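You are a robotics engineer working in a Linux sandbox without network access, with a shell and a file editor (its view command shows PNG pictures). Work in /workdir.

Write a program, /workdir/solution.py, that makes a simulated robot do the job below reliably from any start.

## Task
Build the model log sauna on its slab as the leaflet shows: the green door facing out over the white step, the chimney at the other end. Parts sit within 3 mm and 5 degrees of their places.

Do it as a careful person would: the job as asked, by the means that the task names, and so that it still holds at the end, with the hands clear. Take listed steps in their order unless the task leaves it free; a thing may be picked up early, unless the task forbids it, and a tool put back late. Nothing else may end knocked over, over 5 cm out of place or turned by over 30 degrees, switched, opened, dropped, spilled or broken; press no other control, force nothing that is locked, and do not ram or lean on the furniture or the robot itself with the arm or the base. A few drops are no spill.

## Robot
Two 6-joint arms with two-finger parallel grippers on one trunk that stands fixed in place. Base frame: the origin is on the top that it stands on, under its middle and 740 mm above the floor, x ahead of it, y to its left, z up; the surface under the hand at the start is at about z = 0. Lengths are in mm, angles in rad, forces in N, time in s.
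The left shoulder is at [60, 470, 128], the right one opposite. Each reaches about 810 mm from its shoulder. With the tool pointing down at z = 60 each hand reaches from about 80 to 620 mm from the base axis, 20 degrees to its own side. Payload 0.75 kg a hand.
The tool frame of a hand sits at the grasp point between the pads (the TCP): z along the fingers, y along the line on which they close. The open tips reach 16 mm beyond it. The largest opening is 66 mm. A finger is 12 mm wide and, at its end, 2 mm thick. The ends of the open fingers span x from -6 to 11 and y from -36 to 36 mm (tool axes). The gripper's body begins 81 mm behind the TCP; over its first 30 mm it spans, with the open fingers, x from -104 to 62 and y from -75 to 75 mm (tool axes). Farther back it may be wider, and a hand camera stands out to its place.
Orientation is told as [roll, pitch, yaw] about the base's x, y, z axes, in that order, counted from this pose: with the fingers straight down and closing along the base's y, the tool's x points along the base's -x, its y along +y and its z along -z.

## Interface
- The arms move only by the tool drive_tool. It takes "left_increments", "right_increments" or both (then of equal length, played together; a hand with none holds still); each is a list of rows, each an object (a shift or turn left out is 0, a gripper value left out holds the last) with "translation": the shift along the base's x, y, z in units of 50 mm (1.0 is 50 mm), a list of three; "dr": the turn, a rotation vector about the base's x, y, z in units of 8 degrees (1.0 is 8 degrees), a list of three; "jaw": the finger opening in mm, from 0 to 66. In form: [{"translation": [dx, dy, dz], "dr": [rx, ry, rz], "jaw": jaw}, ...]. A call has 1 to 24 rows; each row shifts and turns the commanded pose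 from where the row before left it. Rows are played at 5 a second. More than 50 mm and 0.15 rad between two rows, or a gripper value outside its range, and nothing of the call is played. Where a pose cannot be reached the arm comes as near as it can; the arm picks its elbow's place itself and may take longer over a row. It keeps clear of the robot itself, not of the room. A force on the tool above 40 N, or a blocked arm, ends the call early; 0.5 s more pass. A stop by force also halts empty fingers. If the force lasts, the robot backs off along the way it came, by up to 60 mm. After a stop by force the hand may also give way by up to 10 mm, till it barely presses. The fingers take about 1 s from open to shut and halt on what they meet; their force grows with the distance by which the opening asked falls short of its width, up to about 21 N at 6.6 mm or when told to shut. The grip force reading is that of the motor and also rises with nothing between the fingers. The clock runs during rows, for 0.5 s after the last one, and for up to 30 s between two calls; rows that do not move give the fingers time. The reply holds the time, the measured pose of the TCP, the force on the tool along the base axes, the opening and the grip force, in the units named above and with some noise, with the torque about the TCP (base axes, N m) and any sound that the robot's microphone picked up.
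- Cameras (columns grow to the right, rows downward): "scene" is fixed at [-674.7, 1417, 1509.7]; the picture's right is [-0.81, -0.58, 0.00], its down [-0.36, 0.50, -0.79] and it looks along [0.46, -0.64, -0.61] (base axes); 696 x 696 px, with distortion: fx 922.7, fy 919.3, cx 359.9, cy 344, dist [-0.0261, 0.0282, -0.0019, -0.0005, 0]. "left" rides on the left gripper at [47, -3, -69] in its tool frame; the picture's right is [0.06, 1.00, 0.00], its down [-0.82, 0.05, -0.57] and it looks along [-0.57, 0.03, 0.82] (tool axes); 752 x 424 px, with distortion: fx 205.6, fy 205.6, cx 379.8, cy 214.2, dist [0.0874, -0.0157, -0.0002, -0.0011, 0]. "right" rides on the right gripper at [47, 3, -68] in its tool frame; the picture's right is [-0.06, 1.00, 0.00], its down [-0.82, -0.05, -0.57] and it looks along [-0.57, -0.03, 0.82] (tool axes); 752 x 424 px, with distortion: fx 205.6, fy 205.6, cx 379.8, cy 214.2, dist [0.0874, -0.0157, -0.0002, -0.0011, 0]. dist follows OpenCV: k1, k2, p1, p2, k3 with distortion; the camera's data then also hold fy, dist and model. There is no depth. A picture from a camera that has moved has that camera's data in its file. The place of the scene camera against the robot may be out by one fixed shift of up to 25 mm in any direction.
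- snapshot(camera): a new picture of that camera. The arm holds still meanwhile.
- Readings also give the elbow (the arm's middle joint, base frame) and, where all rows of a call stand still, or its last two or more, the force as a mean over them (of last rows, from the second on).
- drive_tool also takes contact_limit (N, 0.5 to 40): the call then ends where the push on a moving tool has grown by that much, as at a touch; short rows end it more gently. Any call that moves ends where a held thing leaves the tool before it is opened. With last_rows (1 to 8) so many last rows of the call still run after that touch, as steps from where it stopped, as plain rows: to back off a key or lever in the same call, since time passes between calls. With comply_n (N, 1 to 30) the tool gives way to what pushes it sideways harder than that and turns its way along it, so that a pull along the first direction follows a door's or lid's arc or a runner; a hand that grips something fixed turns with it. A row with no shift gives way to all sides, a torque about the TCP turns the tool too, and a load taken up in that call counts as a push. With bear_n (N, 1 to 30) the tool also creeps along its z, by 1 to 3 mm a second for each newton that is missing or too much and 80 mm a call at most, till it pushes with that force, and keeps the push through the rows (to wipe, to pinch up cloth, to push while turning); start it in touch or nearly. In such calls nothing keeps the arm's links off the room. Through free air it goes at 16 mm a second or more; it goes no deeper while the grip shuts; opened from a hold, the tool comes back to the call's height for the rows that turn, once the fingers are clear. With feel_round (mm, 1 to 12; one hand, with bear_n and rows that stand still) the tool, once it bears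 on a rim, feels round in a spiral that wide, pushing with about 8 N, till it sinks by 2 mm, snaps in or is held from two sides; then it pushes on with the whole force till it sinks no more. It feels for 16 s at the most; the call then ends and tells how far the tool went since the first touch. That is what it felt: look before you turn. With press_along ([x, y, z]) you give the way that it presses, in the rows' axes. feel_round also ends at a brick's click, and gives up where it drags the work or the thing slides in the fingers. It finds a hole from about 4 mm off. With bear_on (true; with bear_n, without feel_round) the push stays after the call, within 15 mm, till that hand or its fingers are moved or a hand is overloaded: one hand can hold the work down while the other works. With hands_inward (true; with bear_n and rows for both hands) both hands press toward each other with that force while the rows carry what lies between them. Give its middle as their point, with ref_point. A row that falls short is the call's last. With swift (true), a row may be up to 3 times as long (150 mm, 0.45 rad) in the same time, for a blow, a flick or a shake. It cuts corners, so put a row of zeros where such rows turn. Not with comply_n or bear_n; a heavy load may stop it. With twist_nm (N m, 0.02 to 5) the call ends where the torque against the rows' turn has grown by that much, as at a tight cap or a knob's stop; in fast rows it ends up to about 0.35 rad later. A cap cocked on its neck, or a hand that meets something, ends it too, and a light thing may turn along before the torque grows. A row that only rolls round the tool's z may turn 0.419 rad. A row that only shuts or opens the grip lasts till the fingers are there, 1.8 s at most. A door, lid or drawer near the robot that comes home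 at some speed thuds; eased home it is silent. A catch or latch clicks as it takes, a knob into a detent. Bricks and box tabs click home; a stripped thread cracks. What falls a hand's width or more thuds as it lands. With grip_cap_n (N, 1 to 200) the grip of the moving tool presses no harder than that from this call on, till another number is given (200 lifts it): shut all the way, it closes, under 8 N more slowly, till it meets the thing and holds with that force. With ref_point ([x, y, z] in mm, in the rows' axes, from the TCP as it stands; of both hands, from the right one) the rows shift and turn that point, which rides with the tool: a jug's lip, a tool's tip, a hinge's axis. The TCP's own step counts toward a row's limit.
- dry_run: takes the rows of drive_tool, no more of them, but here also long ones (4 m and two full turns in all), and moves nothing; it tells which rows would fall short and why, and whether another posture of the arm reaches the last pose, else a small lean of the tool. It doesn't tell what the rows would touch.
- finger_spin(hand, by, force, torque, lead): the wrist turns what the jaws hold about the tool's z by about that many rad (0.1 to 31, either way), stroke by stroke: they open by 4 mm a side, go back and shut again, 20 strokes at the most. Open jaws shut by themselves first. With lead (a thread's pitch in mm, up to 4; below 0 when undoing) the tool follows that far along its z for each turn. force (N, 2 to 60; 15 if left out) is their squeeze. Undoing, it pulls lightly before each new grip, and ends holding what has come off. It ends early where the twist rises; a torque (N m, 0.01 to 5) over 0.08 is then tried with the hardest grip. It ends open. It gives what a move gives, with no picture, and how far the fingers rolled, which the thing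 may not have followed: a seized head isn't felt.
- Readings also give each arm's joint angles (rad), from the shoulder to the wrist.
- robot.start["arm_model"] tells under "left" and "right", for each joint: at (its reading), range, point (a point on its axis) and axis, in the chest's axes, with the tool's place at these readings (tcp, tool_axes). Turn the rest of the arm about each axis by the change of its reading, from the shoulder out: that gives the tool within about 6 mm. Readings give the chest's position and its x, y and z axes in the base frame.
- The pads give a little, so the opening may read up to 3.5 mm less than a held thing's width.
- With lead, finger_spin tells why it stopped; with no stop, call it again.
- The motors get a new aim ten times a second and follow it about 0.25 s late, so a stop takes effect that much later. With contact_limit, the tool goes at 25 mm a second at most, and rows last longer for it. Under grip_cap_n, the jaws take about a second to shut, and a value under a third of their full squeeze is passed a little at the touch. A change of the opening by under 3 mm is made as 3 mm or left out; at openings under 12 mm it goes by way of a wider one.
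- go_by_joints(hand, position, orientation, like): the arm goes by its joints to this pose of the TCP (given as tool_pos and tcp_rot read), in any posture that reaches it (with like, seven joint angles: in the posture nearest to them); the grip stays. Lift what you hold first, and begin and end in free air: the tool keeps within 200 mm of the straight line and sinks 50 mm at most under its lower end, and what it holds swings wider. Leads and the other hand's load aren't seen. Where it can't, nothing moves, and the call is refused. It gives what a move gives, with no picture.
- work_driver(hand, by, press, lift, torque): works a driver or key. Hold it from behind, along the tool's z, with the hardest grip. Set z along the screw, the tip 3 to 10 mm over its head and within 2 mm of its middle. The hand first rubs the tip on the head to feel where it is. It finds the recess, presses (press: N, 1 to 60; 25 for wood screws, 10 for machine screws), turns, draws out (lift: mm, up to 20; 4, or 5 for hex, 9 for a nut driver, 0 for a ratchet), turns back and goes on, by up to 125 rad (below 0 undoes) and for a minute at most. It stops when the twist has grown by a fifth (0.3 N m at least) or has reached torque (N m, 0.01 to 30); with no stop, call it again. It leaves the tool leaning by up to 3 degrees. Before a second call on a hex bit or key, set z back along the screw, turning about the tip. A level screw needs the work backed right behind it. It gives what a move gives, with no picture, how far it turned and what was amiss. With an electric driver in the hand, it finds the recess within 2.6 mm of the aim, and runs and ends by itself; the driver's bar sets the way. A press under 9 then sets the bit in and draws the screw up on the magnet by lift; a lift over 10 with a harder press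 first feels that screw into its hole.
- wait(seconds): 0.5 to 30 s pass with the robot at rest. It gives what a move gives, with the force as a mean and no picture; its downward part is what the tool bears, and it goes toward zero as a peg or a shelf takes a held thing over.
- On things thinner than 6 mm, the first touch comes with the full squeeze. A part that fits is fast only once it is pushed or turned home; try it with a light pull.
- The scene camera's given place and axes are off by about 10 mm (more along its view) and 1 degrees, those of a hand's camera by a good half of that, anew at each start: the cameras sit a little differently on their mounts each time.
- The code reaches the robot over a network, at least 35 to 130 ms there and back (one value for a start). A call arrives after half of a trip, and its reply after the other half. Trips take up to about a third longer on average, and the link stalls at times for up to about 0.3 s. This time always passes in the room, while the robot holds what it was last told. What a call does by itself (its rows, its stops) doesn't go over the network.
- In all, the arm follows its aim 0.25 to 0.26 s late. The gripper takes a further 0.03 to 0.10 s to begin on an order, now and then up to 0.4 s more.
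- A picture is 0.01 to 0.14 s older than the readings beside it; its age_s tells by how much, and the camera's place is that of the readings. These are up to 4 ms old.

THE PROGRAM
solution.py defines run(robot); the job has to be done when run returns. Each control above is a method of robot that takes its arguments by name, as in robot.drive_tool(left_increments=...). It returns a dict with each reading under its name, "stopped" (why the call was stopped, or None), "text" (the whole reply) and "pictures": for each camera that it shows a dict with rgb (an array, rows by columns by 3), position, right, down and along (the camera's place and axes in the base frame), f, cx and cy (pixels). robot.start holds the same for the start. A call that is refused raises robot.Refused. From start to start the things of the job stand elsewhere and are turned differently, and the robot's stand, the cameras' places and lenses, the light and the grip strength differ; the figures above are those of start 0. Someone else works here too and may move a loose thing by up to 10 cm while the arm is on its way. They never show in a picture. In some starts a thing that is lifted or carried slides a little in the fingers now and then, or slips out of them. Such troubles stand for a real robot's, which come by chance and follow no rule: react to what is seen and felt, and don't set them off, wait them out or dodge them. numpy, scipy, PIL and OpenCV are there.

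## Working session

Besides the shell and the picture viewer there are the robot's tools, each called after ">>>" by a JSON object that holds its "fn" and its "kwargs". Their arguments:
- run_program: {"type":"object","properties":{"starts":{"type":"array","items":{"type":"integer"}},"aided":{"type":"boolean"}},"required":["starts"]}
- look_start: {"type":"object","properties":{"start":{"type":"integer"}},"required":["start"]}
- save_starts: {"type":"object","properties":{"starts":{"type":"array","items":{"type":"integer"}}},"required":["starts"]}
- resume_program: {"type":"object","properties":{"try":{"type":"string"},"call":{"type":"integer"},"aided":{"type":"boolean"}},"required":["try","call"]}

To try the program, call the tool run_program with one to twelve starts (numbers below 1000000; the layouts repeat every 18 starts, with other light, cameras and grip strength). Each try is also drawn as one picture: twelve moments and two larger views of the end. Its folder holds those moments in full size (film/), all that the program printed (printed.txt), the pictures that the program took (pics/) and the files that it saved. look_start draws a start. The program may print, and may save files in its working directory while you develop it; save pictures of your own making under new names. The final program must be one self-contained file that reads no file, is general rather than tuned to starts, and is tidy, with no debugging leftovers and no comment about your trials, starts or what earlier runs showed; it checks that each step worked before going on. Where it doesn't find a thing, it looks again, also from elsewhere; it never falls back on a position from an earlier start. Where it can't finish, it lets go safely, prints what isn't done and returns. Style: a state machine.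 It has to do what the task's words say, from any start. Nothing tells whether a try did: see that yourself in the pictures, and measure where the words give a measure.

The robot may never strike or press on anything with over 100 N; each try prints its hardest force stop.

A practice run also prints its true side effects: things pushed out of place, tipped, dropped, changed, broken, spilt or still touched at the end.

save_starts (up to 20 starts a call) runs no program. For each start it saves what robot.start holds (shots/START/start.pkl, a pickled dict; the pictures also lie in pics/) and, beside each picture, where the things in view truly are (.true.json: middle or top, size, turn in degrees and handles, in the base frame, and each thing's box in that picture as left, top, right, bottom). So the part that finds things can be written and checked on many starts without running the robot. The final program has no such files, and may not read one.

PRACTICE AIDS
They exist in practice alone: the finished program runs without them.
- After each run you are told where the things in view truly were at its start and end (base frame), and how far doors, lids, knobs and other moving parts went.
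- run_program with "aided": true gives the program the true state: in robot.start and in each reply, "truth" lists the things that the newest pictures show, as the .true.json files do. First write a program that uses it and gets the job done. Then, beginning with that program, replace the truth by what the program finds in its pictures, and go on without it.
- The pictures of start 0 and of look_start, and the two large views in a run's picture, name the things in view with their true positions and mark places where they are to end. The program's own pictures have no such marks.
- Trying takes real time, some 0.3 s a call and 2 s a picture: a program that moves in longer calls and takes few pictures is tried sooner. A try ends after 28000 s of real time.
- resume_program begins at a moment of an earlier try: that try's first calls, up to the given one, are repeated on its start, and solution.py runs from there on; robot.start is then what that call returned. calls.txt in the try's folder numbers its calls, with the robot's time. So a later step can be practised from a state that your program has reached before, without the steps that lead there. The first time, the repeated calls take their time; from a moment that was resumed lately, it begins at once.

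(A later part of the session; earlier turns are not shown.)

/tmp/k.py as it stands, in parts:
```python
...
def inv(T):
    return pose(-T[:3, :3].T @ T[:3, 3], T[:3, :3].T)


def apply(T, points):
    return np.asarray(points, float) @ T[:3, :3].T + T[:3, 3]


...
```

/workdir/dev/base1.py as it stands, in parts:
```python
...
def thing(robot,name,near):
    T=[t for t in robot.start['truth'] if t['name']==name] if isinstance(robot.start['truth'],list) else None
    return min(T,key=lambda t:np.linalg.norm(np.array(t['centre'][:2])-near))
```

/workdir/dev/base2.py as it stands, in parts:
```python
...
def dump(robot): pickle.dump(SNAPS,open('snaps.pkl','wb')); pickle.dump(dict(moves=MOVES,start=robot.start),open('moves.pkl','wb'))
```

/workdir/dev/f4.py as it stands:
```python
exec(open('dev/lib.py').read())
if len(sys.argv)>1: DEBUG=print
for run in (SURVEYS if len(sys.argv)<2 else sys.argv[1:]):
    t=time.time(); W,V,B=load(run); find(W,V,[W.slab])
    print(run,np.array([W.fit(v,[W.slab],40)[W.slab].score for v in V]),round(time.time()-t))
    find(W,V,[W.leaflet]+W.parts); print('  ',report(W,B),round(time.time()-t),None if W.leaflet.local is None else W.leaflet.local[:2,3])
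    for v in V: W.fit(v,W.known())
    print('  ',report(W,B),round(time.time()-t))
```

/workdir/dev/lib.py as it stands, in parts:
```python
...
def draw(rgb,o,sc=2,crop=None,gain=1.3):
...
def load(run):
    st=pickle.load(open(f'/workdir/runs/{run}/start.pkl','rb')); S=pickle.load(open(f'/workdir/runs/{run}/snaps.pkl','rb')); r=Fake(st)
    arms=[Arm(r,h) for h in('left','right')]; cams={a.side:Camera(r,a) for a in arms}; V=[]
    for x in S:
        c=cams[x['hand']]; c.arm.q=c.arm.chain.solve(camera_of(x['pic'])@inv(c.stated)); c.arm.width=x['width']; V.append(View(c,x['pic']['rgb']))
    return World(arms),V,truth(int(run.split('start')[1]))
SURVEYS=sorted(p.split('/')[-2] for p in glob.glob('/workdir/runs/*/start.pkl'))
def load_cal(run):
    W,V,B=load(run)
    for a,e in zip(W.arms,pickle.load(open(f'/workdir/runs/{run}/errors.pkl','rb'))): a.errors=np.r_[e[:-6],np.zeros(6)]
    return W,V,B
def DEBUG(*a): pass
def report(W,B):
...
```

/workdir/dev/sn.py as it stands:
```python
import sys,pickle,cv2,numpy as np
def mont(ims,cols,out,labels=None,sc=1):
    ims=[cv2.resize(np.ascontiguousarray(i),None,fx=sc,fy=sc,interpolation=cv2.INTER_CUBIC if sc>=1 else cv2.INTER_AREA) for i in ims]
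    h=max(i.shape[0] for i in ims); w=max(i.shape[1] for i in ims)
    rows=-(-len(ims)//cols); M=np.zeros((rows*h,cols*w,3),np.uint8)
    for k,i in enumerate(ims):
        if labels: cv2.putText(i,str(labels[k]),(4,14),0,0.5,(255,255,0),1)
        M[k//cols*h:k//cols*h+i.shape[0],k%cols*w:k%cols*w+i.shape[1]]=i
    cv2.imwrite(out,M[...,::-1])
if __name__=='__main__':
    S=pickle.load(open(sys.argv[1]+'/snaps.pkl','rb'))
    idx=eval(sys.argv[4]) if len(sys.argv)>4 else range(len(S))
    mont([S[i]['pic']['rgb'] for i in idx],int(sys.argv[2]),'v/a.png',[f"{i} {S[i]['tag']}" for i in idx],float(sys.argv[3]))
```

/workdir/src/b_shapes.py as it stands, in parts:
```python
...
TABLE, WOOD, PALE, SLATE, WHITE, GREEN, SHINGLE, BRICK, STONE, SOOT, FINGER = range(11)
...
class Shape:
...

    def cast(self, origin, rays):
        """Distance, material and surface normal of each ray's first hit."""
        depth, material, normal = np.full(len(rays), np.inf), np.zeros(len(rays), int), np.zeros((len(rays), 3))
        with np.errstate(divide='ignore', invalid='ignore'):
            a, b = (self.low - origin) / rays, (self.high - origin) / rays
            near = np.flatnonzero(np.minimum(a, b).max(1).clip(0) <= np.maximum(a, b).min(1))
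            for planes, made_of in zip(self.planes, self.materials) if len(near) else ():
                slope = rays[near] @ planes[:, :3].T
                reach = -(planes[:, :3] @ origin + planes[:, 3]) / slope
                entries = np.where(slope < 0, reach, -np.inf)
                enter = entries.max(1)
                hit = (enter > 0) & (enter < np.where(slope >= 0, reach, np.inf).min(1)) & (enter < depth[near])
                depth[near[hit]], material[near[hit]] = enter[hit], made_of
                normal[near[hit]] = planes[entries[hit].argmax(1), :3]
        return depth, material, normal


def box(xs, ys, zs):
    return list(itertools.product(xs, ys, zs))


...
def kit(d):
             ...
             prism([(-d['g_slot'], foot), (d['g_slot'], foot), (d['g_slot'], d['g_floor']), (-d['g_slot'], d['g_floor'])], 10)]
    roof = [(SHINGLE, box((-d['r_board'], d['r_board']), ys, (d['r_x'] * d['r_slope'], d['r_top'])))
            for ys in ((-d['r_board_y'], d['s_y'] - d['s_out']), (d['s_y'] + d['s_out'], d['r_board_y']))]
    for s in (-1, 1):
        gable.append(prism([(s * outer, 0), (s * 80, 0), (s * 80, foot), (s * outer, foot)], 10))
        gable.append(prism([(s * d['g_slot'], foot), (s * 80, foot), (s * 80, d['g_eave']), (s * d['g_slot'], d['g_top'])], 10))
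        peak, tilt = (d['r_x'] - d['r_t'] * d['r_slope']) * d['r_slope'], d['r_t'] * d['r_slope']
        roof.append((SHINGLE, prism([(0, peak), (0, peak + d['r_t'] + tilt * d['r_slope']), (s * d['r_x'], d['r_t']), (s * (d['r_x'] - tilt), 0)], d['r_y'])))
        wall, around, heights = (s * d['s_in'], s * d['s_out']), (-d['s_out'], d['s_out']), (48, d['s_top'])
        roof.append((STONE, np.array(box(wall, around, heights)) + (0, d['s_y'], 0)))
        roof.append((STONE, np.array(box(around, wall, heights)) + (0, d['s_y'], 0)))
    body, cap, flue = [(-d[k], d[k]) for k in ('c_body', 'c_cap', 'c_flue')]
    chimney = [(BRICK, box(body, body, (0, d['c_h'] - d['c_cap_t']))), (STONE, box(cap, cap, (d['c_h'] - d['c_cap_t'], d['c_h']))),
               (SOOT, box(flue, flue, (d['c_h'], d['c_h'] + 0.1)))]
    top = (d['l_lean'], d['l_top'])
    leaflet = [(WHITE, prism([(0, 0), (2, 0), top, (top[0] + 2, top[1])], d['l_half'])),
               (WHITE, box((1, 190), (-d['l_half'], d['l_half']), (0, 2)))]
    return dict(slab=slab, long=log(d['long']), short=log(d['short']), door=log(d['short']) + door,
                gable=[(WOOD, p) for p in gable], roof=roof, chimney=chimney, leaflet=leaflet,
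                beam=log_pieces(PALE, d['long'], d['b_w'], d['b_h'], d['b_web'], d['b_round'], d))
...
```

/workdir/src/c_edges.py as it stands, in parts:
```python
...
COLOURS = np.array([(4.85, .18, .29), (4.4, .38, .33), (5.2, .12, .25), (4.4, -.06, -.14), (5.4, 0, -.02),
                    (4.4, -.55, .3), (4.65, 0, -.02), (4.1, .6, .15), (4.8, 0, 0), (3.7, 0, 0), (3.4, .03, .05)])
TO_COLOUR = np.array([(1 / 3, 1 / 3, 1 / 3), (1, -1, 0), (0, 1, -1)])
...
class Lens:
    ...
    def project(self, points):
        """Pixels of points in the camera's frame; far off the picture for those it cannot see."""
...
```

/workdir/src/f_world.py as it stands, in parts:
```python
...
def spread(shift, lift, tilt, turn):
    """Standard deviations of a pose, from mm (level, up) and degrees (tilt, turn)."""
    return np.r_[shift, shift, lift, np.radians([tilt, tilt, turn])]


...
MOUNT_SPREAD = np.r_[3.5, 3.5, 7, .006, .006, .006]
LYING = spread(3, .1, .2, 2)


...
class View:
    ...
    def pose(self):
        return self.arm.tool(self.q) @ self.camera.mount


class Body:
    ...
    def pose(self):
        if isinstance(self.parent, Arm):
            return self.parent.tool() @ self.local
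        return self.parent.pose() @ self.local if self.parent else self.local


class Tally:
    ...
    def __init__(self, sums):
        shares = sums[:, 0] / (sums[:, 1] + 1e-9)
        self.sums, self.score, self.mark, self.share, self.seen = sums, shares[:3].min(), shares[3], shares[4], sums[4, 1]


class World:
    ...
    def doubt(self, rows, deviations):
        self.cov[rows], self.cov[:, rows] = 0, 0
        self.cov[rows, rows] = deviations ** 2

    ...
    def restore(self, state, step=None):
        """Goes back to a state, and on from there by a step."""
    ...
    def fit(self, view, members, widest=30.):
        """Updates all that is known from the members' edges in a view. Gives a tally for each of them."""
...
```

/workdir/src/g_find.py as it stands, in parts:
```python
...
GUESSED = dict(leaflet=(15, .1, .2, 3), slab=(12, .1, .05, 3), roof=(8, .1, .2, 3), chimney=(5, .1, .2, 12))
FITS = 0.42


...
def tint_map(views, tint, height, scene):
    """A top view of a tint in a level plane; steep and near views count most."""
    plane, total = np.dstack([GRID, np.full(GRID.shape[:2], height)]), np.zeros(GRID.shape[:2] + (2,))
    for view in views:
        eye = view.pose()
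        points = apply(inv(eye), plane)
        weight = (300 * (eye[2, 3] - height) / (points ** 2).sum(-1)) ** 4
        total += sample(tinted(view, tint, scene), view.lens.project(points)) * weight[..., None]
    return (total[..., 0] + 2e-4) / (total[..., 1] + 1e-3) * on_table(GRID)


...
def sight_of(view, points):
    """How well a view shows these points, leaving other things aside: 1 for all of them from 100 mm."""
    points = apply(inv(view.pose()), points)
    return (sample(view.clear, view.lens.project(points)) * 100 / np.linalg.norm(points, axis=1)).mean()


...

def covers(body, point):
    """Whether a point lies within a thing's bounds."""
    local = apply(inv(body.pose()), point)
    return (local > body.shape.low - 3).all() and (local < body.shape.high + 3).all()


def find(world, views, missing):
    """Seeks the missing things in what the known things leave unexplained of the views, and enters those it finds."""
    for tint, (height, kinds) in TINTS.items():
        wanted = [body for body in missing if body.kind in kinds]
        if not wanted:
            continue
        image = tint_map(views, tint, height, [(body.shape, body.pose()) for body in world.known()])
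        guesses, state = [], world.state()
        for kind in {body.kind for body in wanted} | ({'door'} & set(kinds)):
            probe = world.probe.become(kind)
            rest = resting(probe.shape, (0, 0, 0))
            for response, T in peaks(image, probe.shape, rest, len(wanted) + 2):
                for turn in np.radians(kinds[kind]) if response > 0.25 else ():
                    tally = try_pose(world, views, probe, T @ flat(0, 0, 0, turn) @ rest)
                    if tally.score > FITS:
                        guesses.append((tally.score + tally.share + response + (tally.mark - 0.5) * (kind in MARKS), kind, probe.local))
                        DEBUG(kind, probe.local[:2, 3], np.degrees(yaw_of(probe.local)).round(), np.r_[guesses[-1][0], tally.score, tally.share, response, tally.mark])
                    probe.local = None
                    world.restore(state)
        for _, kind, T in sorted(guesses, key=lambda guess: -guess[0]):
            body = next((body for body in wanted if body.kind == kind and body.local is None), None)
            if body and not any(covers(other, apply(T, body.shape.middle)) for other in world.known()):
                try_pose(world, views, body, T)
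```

```bash
cd /workdir; export OMP_NUM_THREADS=1 OPENBLAS_NUM_THREADS=1; sed -i 's/if tally.score > FITS:/DEBUG("  try", kind, T[:2, 3], np.degrees(yaw_of(T) + turn).round(), response.round(2), tally.sums[:, 0] \/ tally.sums[:, 1])\n                    if tally.score > FITS:/' src/g_find.py; python3 dev/f4.py 009_start24 2>&1 | head -20;  python3 dev/f4.py 008_start31 2>&1 | grep -v try
```

```text
  try slab [ 585.  -307.5] -90.0 0.79 [0.37 0.25 0.28 0.07 0.27]
  try slab [ 585.  -307.5] 0.0 0.79 [0.26 0.31 0.19 0.02 0.26]
  try slab [ 585.  -307.5] 90.0 0.79 [0.43 0.23 0.32 0.25 0.29]
  try slab [ 585.  -307.5] 180.0 0.79 [0.13 0.07 0.08 0.27 0.12]
  try slab [250.  15.] -90.0 0.64 [0.36 0.29 0.27 0.   0.37]
  try slab [250.  15.] 0.0 0.64 [0.54 0.16 0.27 0.41 0.3 ]
  try slab [250.  15.] 90.0 0.64 [0.3  0.16 0.16 0.   0.27]
  try slab [250.  15.] 180.0 0.64 [0.24 0.21 0.15 0.1  0.27]
  try slab [275.  -57.5] 0.0 0.6 [0.6  0.25 0.35 0.49 0.45]
  try slab [275.  -57.5] 90.0 0.6 [0.29 0.09 0.15 0.27 0.26]
  try slab [275.  -57.5] 180.0 0.6 [0.51 0.25 0.37 0.07 0.37]
  try slab [275.  -57.5] 270.0 0.6 [0.28 0.07 0.13 0.28 0.24]
Traceback (most recent call last):
  File "/workdir/dev/f4.py", line 5, in <module>
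    print(run,np.array([W.fit(v,[W.slab],40)[W.slab].score for v in V]),round(time.time()-t))
                        ~~~~~^^^^^^^^^^^^^^^
  File "<string>", line 707, in fit
  File "<string>", line 684, in trace
ValueError: <__main__.Body object at 0x7fce0ddc82f0> is not in list
<string>:848: RuntimeWarning: invalid value encountered in divide
slab [346.46 -80.57] -86.0 [3.09 0.93 0.98 0.69 0.99]
slab [345.63 -80.18] 94.0 [1.41 0.49 0.58 0.69 0.16]
008_start31 [0.95 0.98 0.99 0.98 0.79 0.   0.87 0.85 0.93 0.97 0.87 0.96 0.96 0.91 0.   0.93 0.86 0.82] 14
roof [ 616.93 -442.8 ] 55.0 [2.47 0.83 0.83 0.79 0.51]
roof [ 616.91 -442.74] -125.0 [2.6  0.85 0.85 0.79 0.62]
leaflet [529.42  -0.93] -3.0 [2.08 0.7  0.87 0.51 0.  ]
chimney [391.01  53.42] -77.0 [2.94 0.94 0.97 0.52 1.  ]
chimney [390.19  54.11] -60.0 [1.91 0.5  0.67 0.52 0.72]
gable [182.56 313.23] -78.0 [1.8  0.43 0.58 0.79 0.  ]
gable [290.64 336.51] 76.0 [2.13 0.66 0.69 0.78 0.  ]
gable [461.88 390.11] -91.0 [2.57 0.89 0.92 0.75 0.  ]
gable [ 237.47 -432.38] -17.0 [1.67 0.44 0.49 0.74 0.  ]
gable [220.22 140.75] -3.0 [1.61 0.42 0.52 0.66 0.  ]
gable [ 441.14 -434.84] -86.0 [1.95 0.59 0.76 0.61 0.  ]
short [ 394.79 -428.83] -89.0 [2.59 0.88 0.9  0.81 0.  ]
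short [182.51 312.67] -78.0 [2.37 0.77 0.8  0.79 0.  ]
short [290.51 336.76] 76.0 [1.96 0.52 0.67 0.78 0.  ]
short [461.68 390.04] -91.0 [1.79 0.43 0.62 0.75 0.  ]
short [ 237.73 -430.7 ] -17.0 [2.5  0.87 0.9  0.74 0.  ]
short [221.75 141.14] -2.0 [2.05 0.59 0.79 0.66 0.  ]
short [217.53  73.16] -10.0 [2.09 0.61 0.85 0.62 0.  ]
short [ 298.52 -308.72] 0.0 [2.05 0.66 0.78 0.61 0.  ]
door [183.08 312.86] -78.0 [2.88 0.86 0.86 0.82 0.83]
door [181.98 312.59] 102.0 [1.75 0.7  0.72 0.82 0.  ]
door [ 396.52 -428.67] -89.0 [1.93 0.74 0.77 0.82 0.1 ]
door [ 395.38 -428.72] 91.0 [2.01 0.78 0.77 0.82 0.14]
door [289.73 336.94] 76.0 [1.47 0.52 0.61 0.79 0.04]
door [290.84 336.68] -104.0 [2.47 0.64 0.72 0.79 0.82]
door [460.98 390.1 ] 89.0 [1.34 0.44 0.6  0.78 0.01]
door [ 237.84 -430.22] -17.0 [1.8  0.76 0.77 0.76 0.01]
door [ 237.63 -431.22] 163.0 [1.82 0.73 0.75 0.76 0.1 ]
door [221.76 141.59] -2.0 [1.57 0.53 0.68 0.68 0.18]
door [221.68 140.46] 177.0 [1.37 0.51 0.68 0.68 0.  ]
door [ 298.5  -308.26] 0.0 [1.39 0.59 0.65 0.65 0.  ]
door [311.25 218.03] 2.0 [1.49 0.52 0.79 0.65 0.03]
door [311.38 217.05] -179.0 [1.49 0.46 0.78 0.65 0.1 ]
long [237.98 140.74] -2.0 [2.55 0.83 0.88 0.83 0.  ]
long [327.18 218.18] 2.0 [2.7  0.92 0.97 0.81 0.  ]
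long [233.62  70.38] -11.0 [2.6  0.88 0.93 0.79 0.  ]
long [ 367.1 -259.4] -1.0 [2.37 0.8  0.81 0.76 0.  ]
long [ 314.67 -308.39] 1.0 [2.28 0.74 0.78 0.75 0.  ]
long [ 396.46 -211.93] 2.0 [2.12 0.66 0.84 0.63 0.  ]
beam [554.19 264.69] 8.0 [2.58 0.91 0.92 0.75 0.  ]
beam [  32.54 -335.14] -19.0 [1.67 0.49 0.54 0.64 0.  ]
   sl 1/1, lo 3/-1, lo 2/-0, lo 3/-1, lo 1/-1, lo 1/0, lo 0/-0, do 3/-1, do 4/-0, sh 2/-1, sh 2/-0, ga 4/-0, ga!=DOOR 6/-179, be 3/-1, ro 2/0, ch 2/-0 66 [529.82  -1.84]
   sl 1/1, lo 2/-1, lo 2/-0, lo 2/-1, lo 1/-1, lo 1/0, lo 1/0, do 3/-1, do 4/-0, sh 2/-1, sh 2/-0, ga 4/-0, ga!=DOOR 6/-179, be 3/-1, ro 2/0, ch 2/-0 74
```

```bash
cd /workdir; export OMP_NUM_THREADS=1 OPENBLAS_NUM_THREADS=1; cat > dev/f6.py <<'E'
exec(open('dev/lib.py').read())
ims=[]
for run in SURVEYS:
    W,V,B=load_cal(run); T=[T for k,T in B if k=='roof'][0]; b=[p for p in W.parts if p.kind=='roof'][0]
    for a in W.arms: W.doubt(W.rows[a][:-6],ARM_SPREAD/4)
    W.put(b,T,spread(1,.1,.2,1)); S=apply(T,[(0,52,67)])
    for v in sorted(V,key=lambda v:-sight_of(v,S))[:2]:
        W.fit(v,[b]); o=W.outline; c=v.lens.project(apply(inv(v.pose()),S))[0].astype(int); x0=int(np.clip(c[0]-45,0,662)); y0=int(np.clip(c[1]-35,0,354))
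        ims+=[cv2.resize(v.rgb[y0:y0+70,x0:x0+90],None,fx=5,fy=5,interpolation=cv2.INTER_CUBIC),draw(v.rgb,o,5,(x0,y0,x0+90,y0+70))]
mont(ims,4,'v/a.png')
E
python3 dev/f6.py
```

```text
(no output)
```

View /workdir/v/a.png

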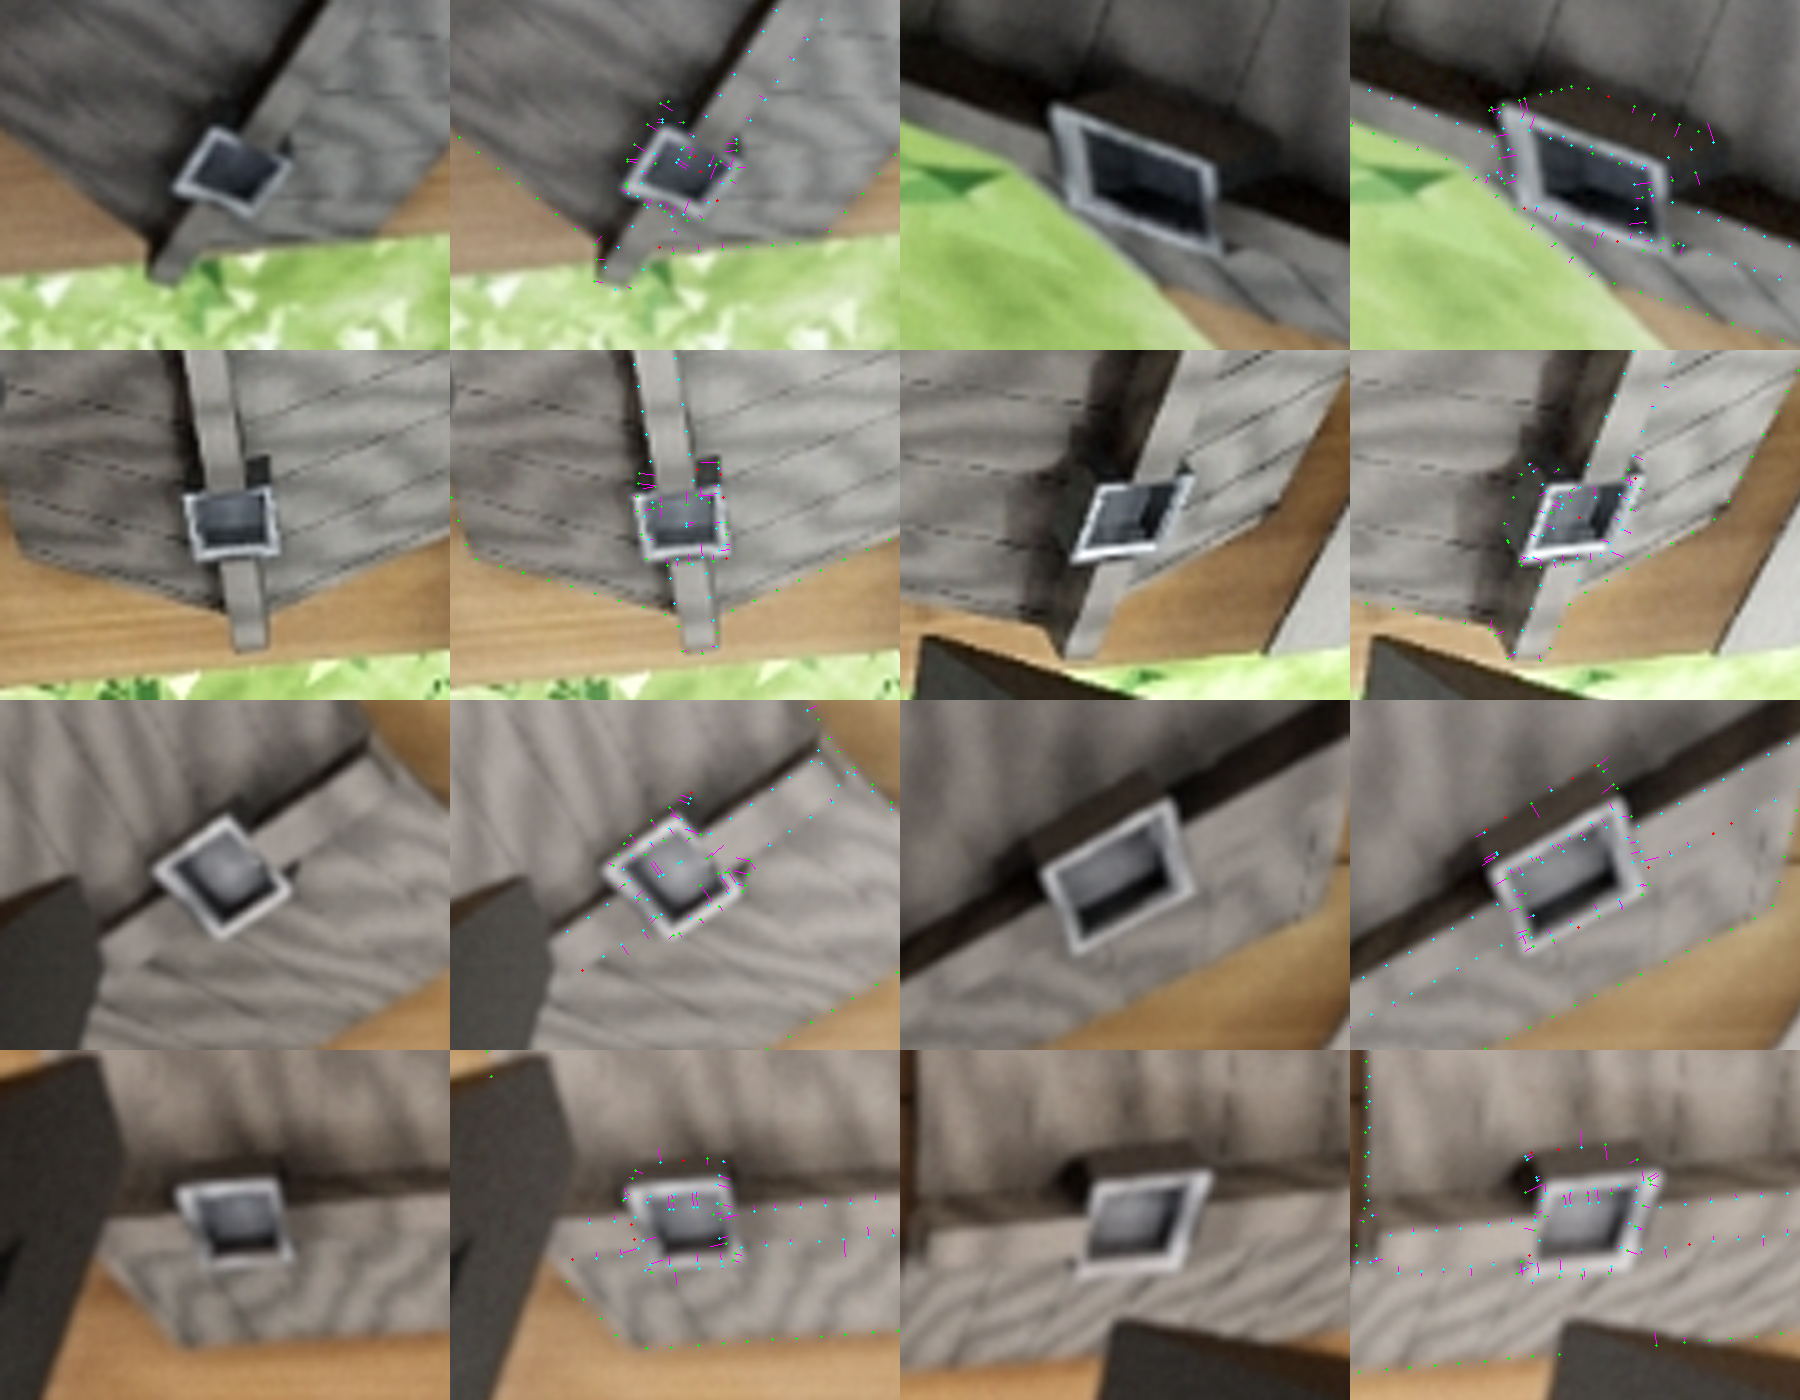

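```bash
cd /workdir; export OMP_NUM_THREADS=1 OPENBLAS_NUM_THREADS=1; python3 - <<'E'
s=open('src/b_shapes.py').read()
a=s.index("        wall, around, heights"); b=s.index("    body, cap, flue")
s=s[:a]+'''        wall, around = (s * d['s_in'], s * d['s_out']), (-d['s_out'], d['s_out'])
        for material, heights in ((SOOT, (48, d['s_top'] - 0.1)), (STONE, (d['s_top'] - 0.1, d['s_top']))):
            roof += [(material, np.array(box(*sides, heights)) + (0, d['s_y'], 0)) for sides in ((wall, around), (around, wall))]
    roof.append((SOOT, np.array(box(*[(-d['s_in'], d['s_in'])] * 2, (48, d['s_floor']))) + (0, d['s_y'], 0)))
'''+s[b:]
s=s.replace('''    def cast(self, origin, rays):''','''    def depth(self, points):
        """How far points lie inside the solid; below zero, about how far outside."""
        return -np.min([(points @ planes[:, :3].T + planes[:, 3]).max(-1) for planes in self.planes], axis=0)

    def cast(self, origin, rays):''')
open('src/b_shapes.py','w').write(s)
s=open('src/c_edges.py').read()
s=s.replace("(4.8, 0, 0), (3.7, 0, 0)","(5.1, 0, 0), (4.1, 0, 0)")
open('src/c_edges.py','w').write(s)
s=open('src/g_find.py').read()
a=s.index("def covers"); b=s.index("def find(")
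s=s[:a]+'''def clash(shape, T, body):
    """Whether a shape at this pose would share its place with a thing."""
    D = inv(body.pose()) @ T
    return max(body.shape.depth(apply(D, shape.middle)), shape.depth(apply(inv(D), body.shape.middle))) > -2


'''+s[b:]
s=s.replace("covers(other, apply(T, body.shape.middle))","clash(body.shape, T, other)")
open('src/g_find.py','w').write(s)
s=open('src/f_world.py').read()
s+='''
    def check(self, view, members, needed=FITS, widest=30.):
        """Like fit, but learns nothing from members that do not fit; they are left out and returned."""
        state, strays = self.state(), []
        while members:
            tallies = self.fit(view, members, widest)
            worst = min(members, key=lambda body: tallies[body].score if tallies[body].seen > 15 else 1)
            if tallies[worst].seen <= 15 or tallies[worst].score >= needed:
                break
            self.restore(state)
            strays.append(worst)
            members = [body for body in members if body is not worst]
        return strays
'''
s=s.replace("LYING = spread(3, .1, .2, 2)\n","FITS = 0.42                                            # the least share of a thing's edges that must be found\n")
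open('src/f_world.py','w').write(s)
s=open('src/g_find.py').read().replace("FITS = 0.42\n","")
open('src/g_find.py','w').write(s)
E
cat > dev/f4.py <<'E'
exec(open('dev/lib.py').read())
if len(sys.argv)>1: DEBUG=print
for run in (SURVEYS if len(sys.argv)<2 else sys.argv[1:]):
    t=time.time(); W,V,B=load(run)
    for v in V[0],V[9]:
        if W.slab.local is None: find(W,[v],[W.slab])
    print(run,[len(W.check(v,[W.slab],.65,40)) for v in V],round(time.time()-t))
    find(W,V,[W.leaflet]+W.parts); print('  ',report(W,B),round(time.time()-t),None if W.leaflet.local is None else W.leaflet.local[:2,3])
E
python3 dev/f4.py x 2>&1 >/dev/null | tail -1; python3 dev/f4.py 008_start31 009_start24 > v/o1.txt 2>&1 & python3 dev/f4.py 010_start20 010_start28 > v/o2.txt 2>&1; wait; cat v/o1.txt v/o2.txt | grep -E '^(0|   |roof|slab|beam|chim|leaf)'
```

```text
FileNotFoundError: [Errno 2] No such file or directory: '/workdir/runs/x/start.pkl'
slab [345.8  -79.18] -86.0 [3.25 0.97 0.99 0.79 1.  ]
slab [346.98 -78.25] 94.0 [2.3  0.7  0.7  0.79 0.6 ]
008_start31 [0, 0, 0, 0, 0, 0, 0, 0, 0, 0, 0, 0, 0, 0, 0, 0, 0, 0] 11
leaflet [529.02  -0.82] -3.0 [2.07 0.7  0.86 0.51 0.  ]
roof [ 616.86 -442.62] 55.0 [1.74 0.68 0.65 0.79 0.13]
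roof [ 617.01 -442.82] -125.0 [2.5  0.75 0.8  0.79 0.66]
chimney [390.82  53.51] -77.0 [2.94 0.94 0.97 0.52 1.  ]
chimney [389.98  54.19] -60.0 [1.94 0.52 0.69 0.52 0.72]
beam [554.21 264.85] 8.0 [2.6  0.93 0.93 0.75 0.  ]
beam [  32.69 -335.22] -19.0 [1.58 0.43 0.52 0.64 0.  ]
   sl 1/1, lo 3/-1, lo 2/-0, lo 3/-1, lo 1/-1, lo 1/0, lo 0/0, do 3/-1, do 4/-0, sh 2/-1, sh 2/-0, ga 4/-0, ga 2/0, be 3/-1, ro 2/0, ch 2/-0 67 [529.83  -1.68]
slab [262.49 -10.59] -1.0 [2.64 0.92 0.92 0.65 0.65]
slab [262.84 -10.62] 179.0 [1.21 0.42 0.53 0.65 0.11]
009_start24 [0, 0, 0, 0, 0, 0, 0, 0, 0, 0, 0, 0, 0, 0, 0, 0, 1, 0] 7
leaflet [558.69  46.61] 3.0 [1.98 0.48 0.81 0.69 0.  ]
roof [ 582.85 -281.43] -89.0 [2.62 0.85 0.85 0.79 0.63]
roof [ 582.82 -281.51] 91.0 [1.69 0.59 0.65 0.79 0.16]
chimney [402.36 113.31] -95.0 [2.86 0.96 0.97 0.43 1.  ]
chimney [402.72 112.72] -6.0 [2.8  0.93 0.95 0.43 0.99]
beam [460.85 400.82] -61.0 [2.11 0.71 0.7  0.7  0.  ]
beam [185.02 594.21] 1.0 [1.77 0.64 0.47 0.66 0.  ]
beam [ 208.77 -591.81] -1.0 [1.63 0.53 0.48 0.63 0.  ]
   sl 1/1, lo 2/0, lo 2/-1, lo 1/-1, lo 1/-0, lo 1/-0, lo 1/-0, do 2/-1, do 3/0, sh 3/-1, sh 2/0, ga 3/-0, gable:MISSING, be 2/-0, ro 2/-0, ch 1/-0 58 [558.27  46.22]
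slab [325.58   6.05] -81.0 [3.11 0.91 0.95 0.77 0.99]
slab [318.26  15.05] 98.0 [1.63 0.67 0.58 0.77 0.1 ]
010_start20 [0, 0, 0, 0, 0, 0, 0, 0, 0, 0, 0, 0, 0, 0, 0, 0, 0, 0] 8
roof [ 598.28 -366.99] 35.0 [2.84 0.81 0.89 0.8  0.84]
roof [ 598.35 -366.82] -145.0 [1.62 0.61 0.63 0.8  0.07]
leaflet [564.85  16.88] -1.0 [2.08 0.55 0.77 0.76 0.  ]
chimney [503.2   59.15] 2.0 [2.77 0.8  0.85 0.67 0.95]
chimney [502.48  59.78] 8.0 [2.36 0.6  0.67 0.67 0.92]
   sl 9/-0, lo 0/-0, lo 1/-1, lo 2/-0, lo 1/-0, lo 1/-1, lo 0/0, do 2/-0, do 2/0, sh 2/0, sh 2/0, ga 1/-0, ga 1/-1, beam:MISSING, ro 2/0, ch 1/0 62 [565.18  16.6 ]
slab [361.33  26.83] 89.0 [1.34 0.5  0.42 0.66 0.26]
010_start28 [1, 1, 1, 1, 1, 0, 1, 1, 1, 1, 1, 1, 1, 1, 0, 1, 1, 1] 8
roof [ 591.72 -282.69] 5.0 [1.65 0.61 0.62 0.8  0.13]
roof [ 590.84 -283.07] -176.0 [2.77 0.82 0.86 0.8  0.79]
chimney [490.83  29.94] -63.0 [1.92 0.48 0.72 0.51 0.71]
beam [502.6  340.24] -88.0 [2.3  0.77 0.83 0.7  0.  ]
beam [505.61 600.64] -1.0 [1.47 0.43 0.44 0.6  0.  ]
   sl 53/0, lo 53/-1, lo 50/-0, lo 52/-0, lo 50/0, lo!=SHORT 49/-0, lo!=SHORT 268/60, do 51/2, do 51/1, sh!=SLAB 133/180, sh 55/0, ga 54/-1, ga 54/0, be 51/-1, ro 54/-0, ch 54/-2 69 None
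```

```bash
cd /workdir; export OMP_NUM_THREADS=1 OPENBLAS_NUM_THREADS=1; python3 - <<'E'
s=open('src/g_find.py').read()
s=s.replace("(total[..., 0] + 2e-4) / (total[..., 1] + 1e-3)","(total[..., 0] + 4e-4) / (total[..., 1] + 1e-3)")
s=s.replace("def find(world, views, missing):","def find(world, views, missing, needed=FITS):").replace("if tally.score > FITS:","if tally.score > needed:")
s=s.replace("tally.score + tally.share + response","2 * tally.score + response")
open('src/g_find.py','w').write(s)
s=open('src/f_world.py').read()
s=s.replace("self.sums, self.score, self.mark, self.share, self.seen = sums, shares[:3].min(), shares[3], shares[4], sums[4, 1]","self.sums, self.score, self.mark, self.seen = sums, (shares[:3].min() + shares[4]) / 2, shares[3], sums[4, 1]")
s=s.replace("FITS = 0.42 ","FITS = 0.46 ")
open('src/f_world.py','w').write(s)
s=open('src/g_find.py').read().replace("tally.score, tally.share, response","tally.score, response")
open('src/g_find.py','w').write(s)
s=open('dev/ex6.py').read()
import re
s=re.sub(r"VIEWS=.*\n","VIEWS=[(260,40,260,0,0),(290,90,170,-90,0),(260,0,170,90,0),(400,110,220,0,0),(520,260,260,0,0),(540,470,260,0,10),(350,360,270,0,0),(330,520,260,-90,0),(190,400,260,0,-10),(140,200,260,0,-10)]\n",s)
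open('dev/ex6.py','w').write(s)
E
(cat src/[a-e]_*.py dev/ex6.py; echo TEST=False) > solution.py
cat > dev/f4.py <<'E'
exec(open('dev/lib.py').read())
DEBUG=print
for run in sys.argv[1:]:
    t=time.time(); W,V,B=load(run)
    for v in V:
        if W.slab.local is None: find(W,[v],[W.slab],.8)
    print(run,[len(W.check(v,[W.slab],.7,40)) for v in V],round(time.time()-t))
    find(W,V,[W.leaflet]+W.parts); print('  =',report(W,B),round(time.time()-t),None if W.leaflet.local is None else W.leaflet.local[:2,3])
    pickle.dump([a.errors for a in W.arms],open(f'runs/{run}/errors.pkl','wb'))
E
```

```text
(no output)
```

>>> {"fn": "run_program", "kwargs": {"starts": [37,44,53,45]}}

```text
start 37: the program ran to its end; ended at 106 s after 66 calls; force stops 0; side effects: none; picture: runs/011_start37/film.png
truly, at the start (base frame, mm): slate slab middle [266.0, -2.0, 15.0], turned -109.0 degrees; long log middle [325.0, 162.0, 12.0], turned 3.0 degrees; long log middle [307.0, -160.0, 12.0], turned 1.0 degrees; door log middle [219.0, 357.0, 12.0], turned -9.0 degrees; short log middle [149.0, -279.0, 12.0], turned -105.0 degrees; long log middle [326.0, 211.0, 12.0], turned -5.0 degrees; long log middle [369.0, -206.0, 12.0], turned 5.0 degrees; door log middle [386.0, 404.0, 12.0], turned -105.0 degrees; short log middle [329.0, -440.0, 12.0], turned 88.0 degrees; long log middle [311.0, 263.0, 12.0], turned 4.0 degrees; long log middle [302.0, -276.0, 12.0], turned 6.0 degrees; gable middle [555.0, 439.0, 28.0], turned 62.0 degrees; gable middle [478.0, -473.0, 28.0], turned -10.0 degrees; ridge beam middle [527.0, 168.0, 9.0], turned 87.0 degrees; model roof middle [619.0, -279.0, 34.0], turned -9.0 degrees; model chimney middle [466.0, 154.0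, 23.0], turned -31.0 degrees
truly, at the end (base frame, mm): slate slab middle [266.0, -2.0, 15.0], turned -109.0 degrees; long log middle [325.0, 162.0, 12.0], turned 3.0 degrees; long log middle [307.0, -160.0, 12.0], turned 1.0 degrees; door log middle [219.0, 357.0, 12.0], turned -9.0 degrees; short log middle [149.0, -279.0, 12.0], turned -105.0 degrees; long log middle [326.0, 211.0, 12.0], turned -5.0 degrees; long log middle [369.0, -206.0, 12.0], turned 5.0 degrees; door log middle [386.0, 404.0, 12.0], turned -105.0 degrees; short log middle [329.0, -440.0, 12.0], turned 88.0 degrees; long log middle [311.0, 263.0, 12.0], turned 4.0 degrees; long log middle [302.0, -276.0, 12.0], turned 6.0 degrees; gable middle [555.0, 439.0, 28.0], turned 62.0 degrees; gable middle [478.0, -473.0, 28.0], turned -10.0 degrees; ridge beam middle [527.0, 168.0, 9.0], turned 87.0 degrees; model roof middle [619.0, -279.0, 34.0], turned -9.0 degrees; model chimney middle [466.0, 154.0, 23.0], turned -31.0 degrees

start 44: the program ran to its end; ended at 108 s after 66 calls; force stops 0; side effects: none; picture: runs/011_start44/film.png
truly, at the start (base frame, mm): slate slab middle [309.0, 5.0, 15.0], turned -81.0 degrees; long log middle [214.0, 149.0, 12.0], turned -7.0 degrees; long log middle [378.0, -149.0, 12.0], turned 10.0 degrees; door log middle [202.0, 371.0, 12.0], turned 73.0 degrees; short log middle [245.0, -371.0, 12.0], turned 125.0 degrees; long log middle [230.0, 211.0, 12.0], turned -5.0 degrees; long log middle [362.0, -205.0, 12.0], turned 1.0 degrees; door log middle [280.0, 484.0, 12.0], turned 87.0 degrees; short log middle [397.0, -398.0, 12.0], turned -73.0 degrees; long log middle [312.0, 265.0, 12.0], turned 0.0 degrees; long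 log middle [279.0, -253.0, 12.0], turned -175.0 degrees; gable middle [364.0, 312.0, 28.0], turned 178.0 degrees; gable middle [426.0, -517.0, 28.0], turned -174.0 degrees; ridge beam middle [485.0, 320.0, 9.0], turned -85.0 degrees; model roof middle [613.0, -286.0, 34.0], turned -93.0 degrees; model chimney middle [365.0, 173.0, 23.0], turned 50.0 degrees
truly, at the end (base frame, mm): slate slab middle [309.0, 5.0, 15.0], turned -81.0 degrees; long log middle [214.0, 149.0, 12.0], turned -7.0 degrees; long log middle [378.0, -149.0, 12.0], turned 10.0 degrees; door log middle [202.0, 371.0, 12.0], turned 73.0 degrees; short log middle [245.0, -371.0, 12.0], turned 125.0 degrees; long log middle [230.0, 211.0, 12.0], turned -5.0 degrees; long log middle [362.0, -205.0, 12.0], turned 1.0 degrees; door log middle [280.0, 484.0, 12.0], turned 87.0 degrees; short log middle [397.0, -398.0, 12.0], turned -73.0 degrees; long log middle [312.0, 265.0, 12.0], turned 0.0 degrees; long log middle [279.0, -253.0, 12.0], turned -175.0 degrees; gable middle [364.0, 312.0, 28.0], turned 178.0 degrees; gable middle [426.0, -517.0, 28.0], turned -174.0 degrees; ridge beam middle [485.0, 320.0, 9.0], turned -85.0 degrees; model roof middle [613.0, -286.0, 34.0], turned -93.0 degrees; model chimney middle [365.0, 173.0, 23.0], turned 50.0 degrees

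start 53: the program ran to its end; ended at 106 s after 66 calls; force stops 0; side effects: none; picture: runs/011_start53/film.png
truly, at the start (base frame, mm): slate slab middle [250.0, 15.0, 15.0], turned 83.0 degrees; long log middle [271.0, 166.0, 12.0], turned -4.0 degrees; long log middle [237.0, -139.0, 12.0], turned 0.0 degrees; door log middle [165.0, 336.0, 12.0], turned 83.0 degrees; short log middle [227.0, -369.0, 12.0], turned 137.0 degrees; long log middle [317.0, 211.0, 12.0], turned 2.0 degrees; long log middle [248.0, -201.0, 12.0], turned 2.0 degrees; door log middle [250.0, 360.0, 12.0], turned -110.0 degrees; short log middle [341.0, -404.0, 12.0], turned -78.0 degrees; long log middle [353.0, 254.0, 12.0], turned 0.0 degrees; long log middle [340.0, -252.0, 12.0], turned 1.0 degrees; gable middle [537.0, 397.0, 28.0], turned 11.0 degrees; gable middle [409.0, -420.0, 28.0], turned 84.0 degrees; ridge beam middle [522.0, 182.0, 9.0], turned 84.0 degrees; model roof middle [622.0, -329.0, 34.0], turned -113.0 degrees; model chimney middle [439.0, 93.0, 23.0], turned 37.0 degrees
truly, at the end (base frame, mm): slate slab middle [250.0, 15.0, 15.0], turned 83.0 degrees; long log middle [271.0, 166.0, 12.0], turned -4.0 degrees; long log middle [237.0, -139.0, 12.0], turned 0.0 degrees; door log middle [165.0, 336.0, 12.0], turned 83.0 degrees; short log middle [227.0, -369.0, 12.0], turned 137.0 degrees; long log middle [317.0, 211.0, 12.0], turned 2.0 degrees; long log middle [248.0, -201.0, 12.0], turned 2.0 degrees; door log middle [250.0, 360.0, 12.0], turned -110.0 degrees; short log middle [341.0, -404.0, 12.0], turned -78.0 degrees; long log middle [353.0, 254.0, 12.0], turned 0.0 degrees; long log middle [340.0, -252.0, 12.0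], turned 1.0 degrees; gable middle [537.0, 397.0, 28.0], turned 11.0 degrees; gable middle [409.0, -420.0, 28.0], turned 84.0 degrees; ridge beam middle [522.0, 182.0, 9.0], turned 84.0 degrees; model roof middle [622.0, -329.0, 34.0], turned -113.0 degrees; model chimney middle [439.0, 93.0, 23.0], turned 37.0 degrees

start 45: the program ran to its end; ended at 106 s after 66 calls; force stops 0; side effects: none; picture: runs/011_start45/film.png
truly, at the start (base frame, mm): slate slab middle [339.0, -16.0, 15.0], turned -88.0 degrees; long log middle [347.0, 143.0, 12.0], turned 16.0 degrees; long log middle [332.0, -144.0, 12.0], turned -4.0 degrees; door log middle [227.0, 359.0, 12.0], turned -134.0 degrees; short log middle [212.0, -380.0, 12.0], turned -35.0 degrees; long log middle [306.0, 207.0, 12.0], turned 179.0 degrees; long log middle [250.0, -203.0, 12.0], turned -3.0 degrees; door log middle [334.0, 424.0, 12.0], turned -81.0 degrees; short log middle [328.0, -460.0, 12.0], turned 77.0 degrees; long log middle [271.0, 261.0, 12.0], turned 5.0 degrees; long log middle [108.0, -128.0, 12.0], turned -161.0 degrees; gable middle [408.0, 363.0, 28.0], turned 84.0 degrees; gable middle [441.0, -385.0, 28.0], turned -83.0 degrees; ridge beam middle [479.0, 275.0, 9.0], turned -90.0 degrees; model roof middle [644.0, -361.0, 34.0], turned -176.0 degrees; model chimney middle [525.0, 188.0, 23.0], turned 81.0 degrees
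truly, at the end (base frame, mm): slate slab middle [339.0, -16.0, 15.0], turned -88.0 degrees; long log middle [347.0, 143.0, 12.0], turned 16.0 degrees; long log middle [332.0, -144.0, 12.0], turned -4.0 degrees; door log middle [227.0, 359.0, 12.0], turned -134.0 degrees; short log middle [212.0, -380.0, 12.0], turned -35.0 degrees; long log middle [306.0, 207.0, 12.0], turned 179.0 degrees; long log middle [250.0, -203.0, 12.0], turned -3.0 degrees; door log middle [334.0, 424.0, 12.0], turned -81.0 degrees; short log middle [328.0, -460.0, 12.0], turned 77.0 degrees; long log middle [271.0, 261.0, 12.0], turned 5.0 degrees; long log middle [108.0, -128.0, 12.0], turned -161.0 degrees; gable middle [408.0, 363.0, 28.0], turned 84.0 degrees; gable middle [441.0, -385.0, 28.0], turned -83.0 degrees; ridge beam middle [479.0, 275.0, 9.0], turned -90.0 degrees; model roof middle [644.0, -361.0, 34.0], turned -176.0 degrees; model chimney middle [525.0, 188.0, 23.0], turned 81.0 degrees
```

```bash
cd /workdir; export OMP_NUM_THREADS=1 OPENBLAS_NUM_THREADS=1; python3 dev/f4.py 011_start37 011_start44 009_start24 010_start28 > v/o1.txt 2>&1 & python3 dev/f4.py 011_start53 011_start45 010_start20 008_start31 > v/o2.txt 2>&1; wait; cat v/o1.txt v/o2.txt | grep -E '^(0|  =|slab|beam|leaf|Trace|.*Error)'
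```

```text
slab [276.69  -3.51] -106.0 [3.   0.93 0.67 0.96]
011_start37 [0, 0, 0, 0, 0, 0, 0, 0, 0, 0, 0, 0, 0, 0, 0, 0, 0, 0, 0, 1] 8
leaflet [567.9   97.72] 0.0 [1.88 0.6  0.68 0.  ]
beam [527.74 172.42] 87.0 [2.45 0.79 0.86 0.  ]
  = sl 2/1, lo 1/0, lo 1/-1, lo 1/-1, lo 0/0, lo 1/-0, lo 0/-0, do 1/-1, do 1/-0, sh 2/0, sh 2/-1, ga 2/-0, ga 2/-0, be 4/-1, ro 1/0, ch 2/-0 45 [566.56  98.06]
slab [302.06   3.94] -86.0 [3.08 0.95 0.68 1.  ]
011_start44 [0, 0, 0, 0, 0, 0, 0, 0, 0, 0, 0, 0, 0, 0, 0, 0, 0, 0, 0, 0] 5
beam [486.92 321.61] -85.0 [2.19 0.69 0.81 0.  ]
  = sl 2/0, lo 1/-0, lo 1/-1, lo 1/-0, lo 1/-1, lo 2/-1, lo 2/0, do 2/-0, do 2/-0, sh 3/-0, sh 2/-0, ga 3/0, ga 1/-0, be 2/-1, ro 3/0, ch 1/0 41 None
slab [262.49 -10.59] -1.0 [2.62 0.92 0.64 0.65]
009_start24 [0, 0, 0, 0, 0, 0, 0, 0, 0, 0, 0, 0, 0, 0, 0, 0, 1, 0] 5
leaflet [558.69  46.61] 3.0 [1.98 0.65 0.69 0.  ]
beam [460.85 400.82] -61.0 [2.11 0.7  0.7  0.  ]
beam [185.02 594.21] 1.0 [1.77 0.55 0.66 0.  ]
beam [ 208.77 -591.81] -1.0 [1.64 0.5  0.63 0.  ]
  = sl 1/1, lo 2/0, lo 2/-1, lo 1/-1, lo 1/-0, lo 1/-0, lo 1/-0, do 2/-1, do 3/0, sh 3/-1, sh 2/0, ga 3/-0, gable:MISSING, be 2/-0, ro 2/-0, ch 1/-0 45 [558.27  46.22]
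slab [303.93  24.04] 87.0 [3.08 0.96 0.67 0.99]
010_start28 [0, 0, 0, 0, 0, 0, 0, 0, 0, 0, 0, 0, 0, 0, 0, 0, 0, 0] 9
leaflet [547.65  85.36] 1.0 [1.75 0.66 0.44 0.  ]
beam [503.13 337.8 ] -88.0 [2.59 0.89 0.8  0.  ]
  = sl 2/0, lo 0/-0, lo 1/-0, lo 0/-0, lo 1/-0, lo 1/-0, lo 6/-0, do 1/1, do 0/1, sh 0/0, sh 1/0, ga 0/0, ga 0/-0, be 1/-0, ro 1/-0, ch 1/0 49 [546.57  85.56]
slab [249.59   7.34] 85.0 [3.19 0.99 0.71 1.  ]
011_start53 [0, 0, 0, 0, 0, 0, 0, 0, 0, 0, 0, 0, 0, 0, 0, 0, 0, 0, 0, 0] 7
leaflet [556.89  68.23] 0.0 [2.08 0.75 0.57 0.  ]
beam [520.68 179.36] 84.0 [2.49 0.81 0.88 0.  ]
  = sl 5/0, lo 1/0, lo 1/-0, lo 1/-0, lo 1/-0, lo 1/0, lo 1/-0, do 2/0, do 2/0, sh 0/0, sh 1/-1, ga 2/-0, ga 1/-0, be 3/-0, ro 2/-0, ch 1/0 44 [556.3   68.87]
slab [338.71  -3.02] -87.0 [3.23 0.98 0.78 1.  ]
011_start45 [0, 0, 0, 0, 1, 0, 0, 0, 0, 0, 0, 1, 1, 0, 0, 0, 0, 1, 1, 0] 5
beam [479.75 279.58] -90.0 [2.12 0.72 0.68 0.  ]
  = sl 3/-0, lo 2/-0, lo 1/-0, lo 1/-1, lo 5/-1, lo 1/0, long:MISSING, do 0/0, do 1/0, sh 3/-0, short:MISSING, ga 0/-0, ga 16/9, be 3/-0, ro 2/-0, chimney:MISSING 41 None
slab [325.58   6.05] -81.0 [3.1  0.93 0.76 0.99]
010_start20 [0, 0, 0, 0, 0, 0, 0, 0, 0, 0, 0, 0, 0, 0, 0, 0, 0, 0] 5
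leaflet [564.85  16.88] -1.0 [2.08 0.66 0.76 0.  ]
beam [636.2  313.01] -31.0 [2.05 0.61 0.84 0.  ]
  = sl 9/-0, lo 0/-0, lo 1/-1, lo 2/-0, lo 1/-0, lo 1/-1, lo 0/0, do 2/-0, do 2/0, sh 2/0, sh 2/0, ga 1/-0, ga 1/-1, be 2/-0, ro 2/0, ch 1/0 45 [565.28  16.48]
slab [335.93 -82.66] -83.0 [3.   0.96 0.62 0.95]
008_start31 [0, 0, 0, 0, 0, 0, 0, 0, 0, 0, 0, 0, 0, 0, 0, 0, 0, 0] 9
leaflet [527.81  -0.76] -2.0 [2.1  0.79 0.51 0.  ]
beam [552.77 264.94] 8.0 [2.6  0.93 0.75 0.  ]
beam [  32.54 -335.71] -19.0 [1.62 0.49 0.63 0.  ]
  = sl 3/1, lo 3/-1, lo 2/-0, lo 3/-1, lo 1/-1, lo 1/0, lo 0/0, do 3/-1, do 5/1, sh 2/-1, sh 2/-0, ga 4/-0, ga 2/0, be 3/-1, ro 2/0, ch 2/-0 49 [528.36  -1.52]
```

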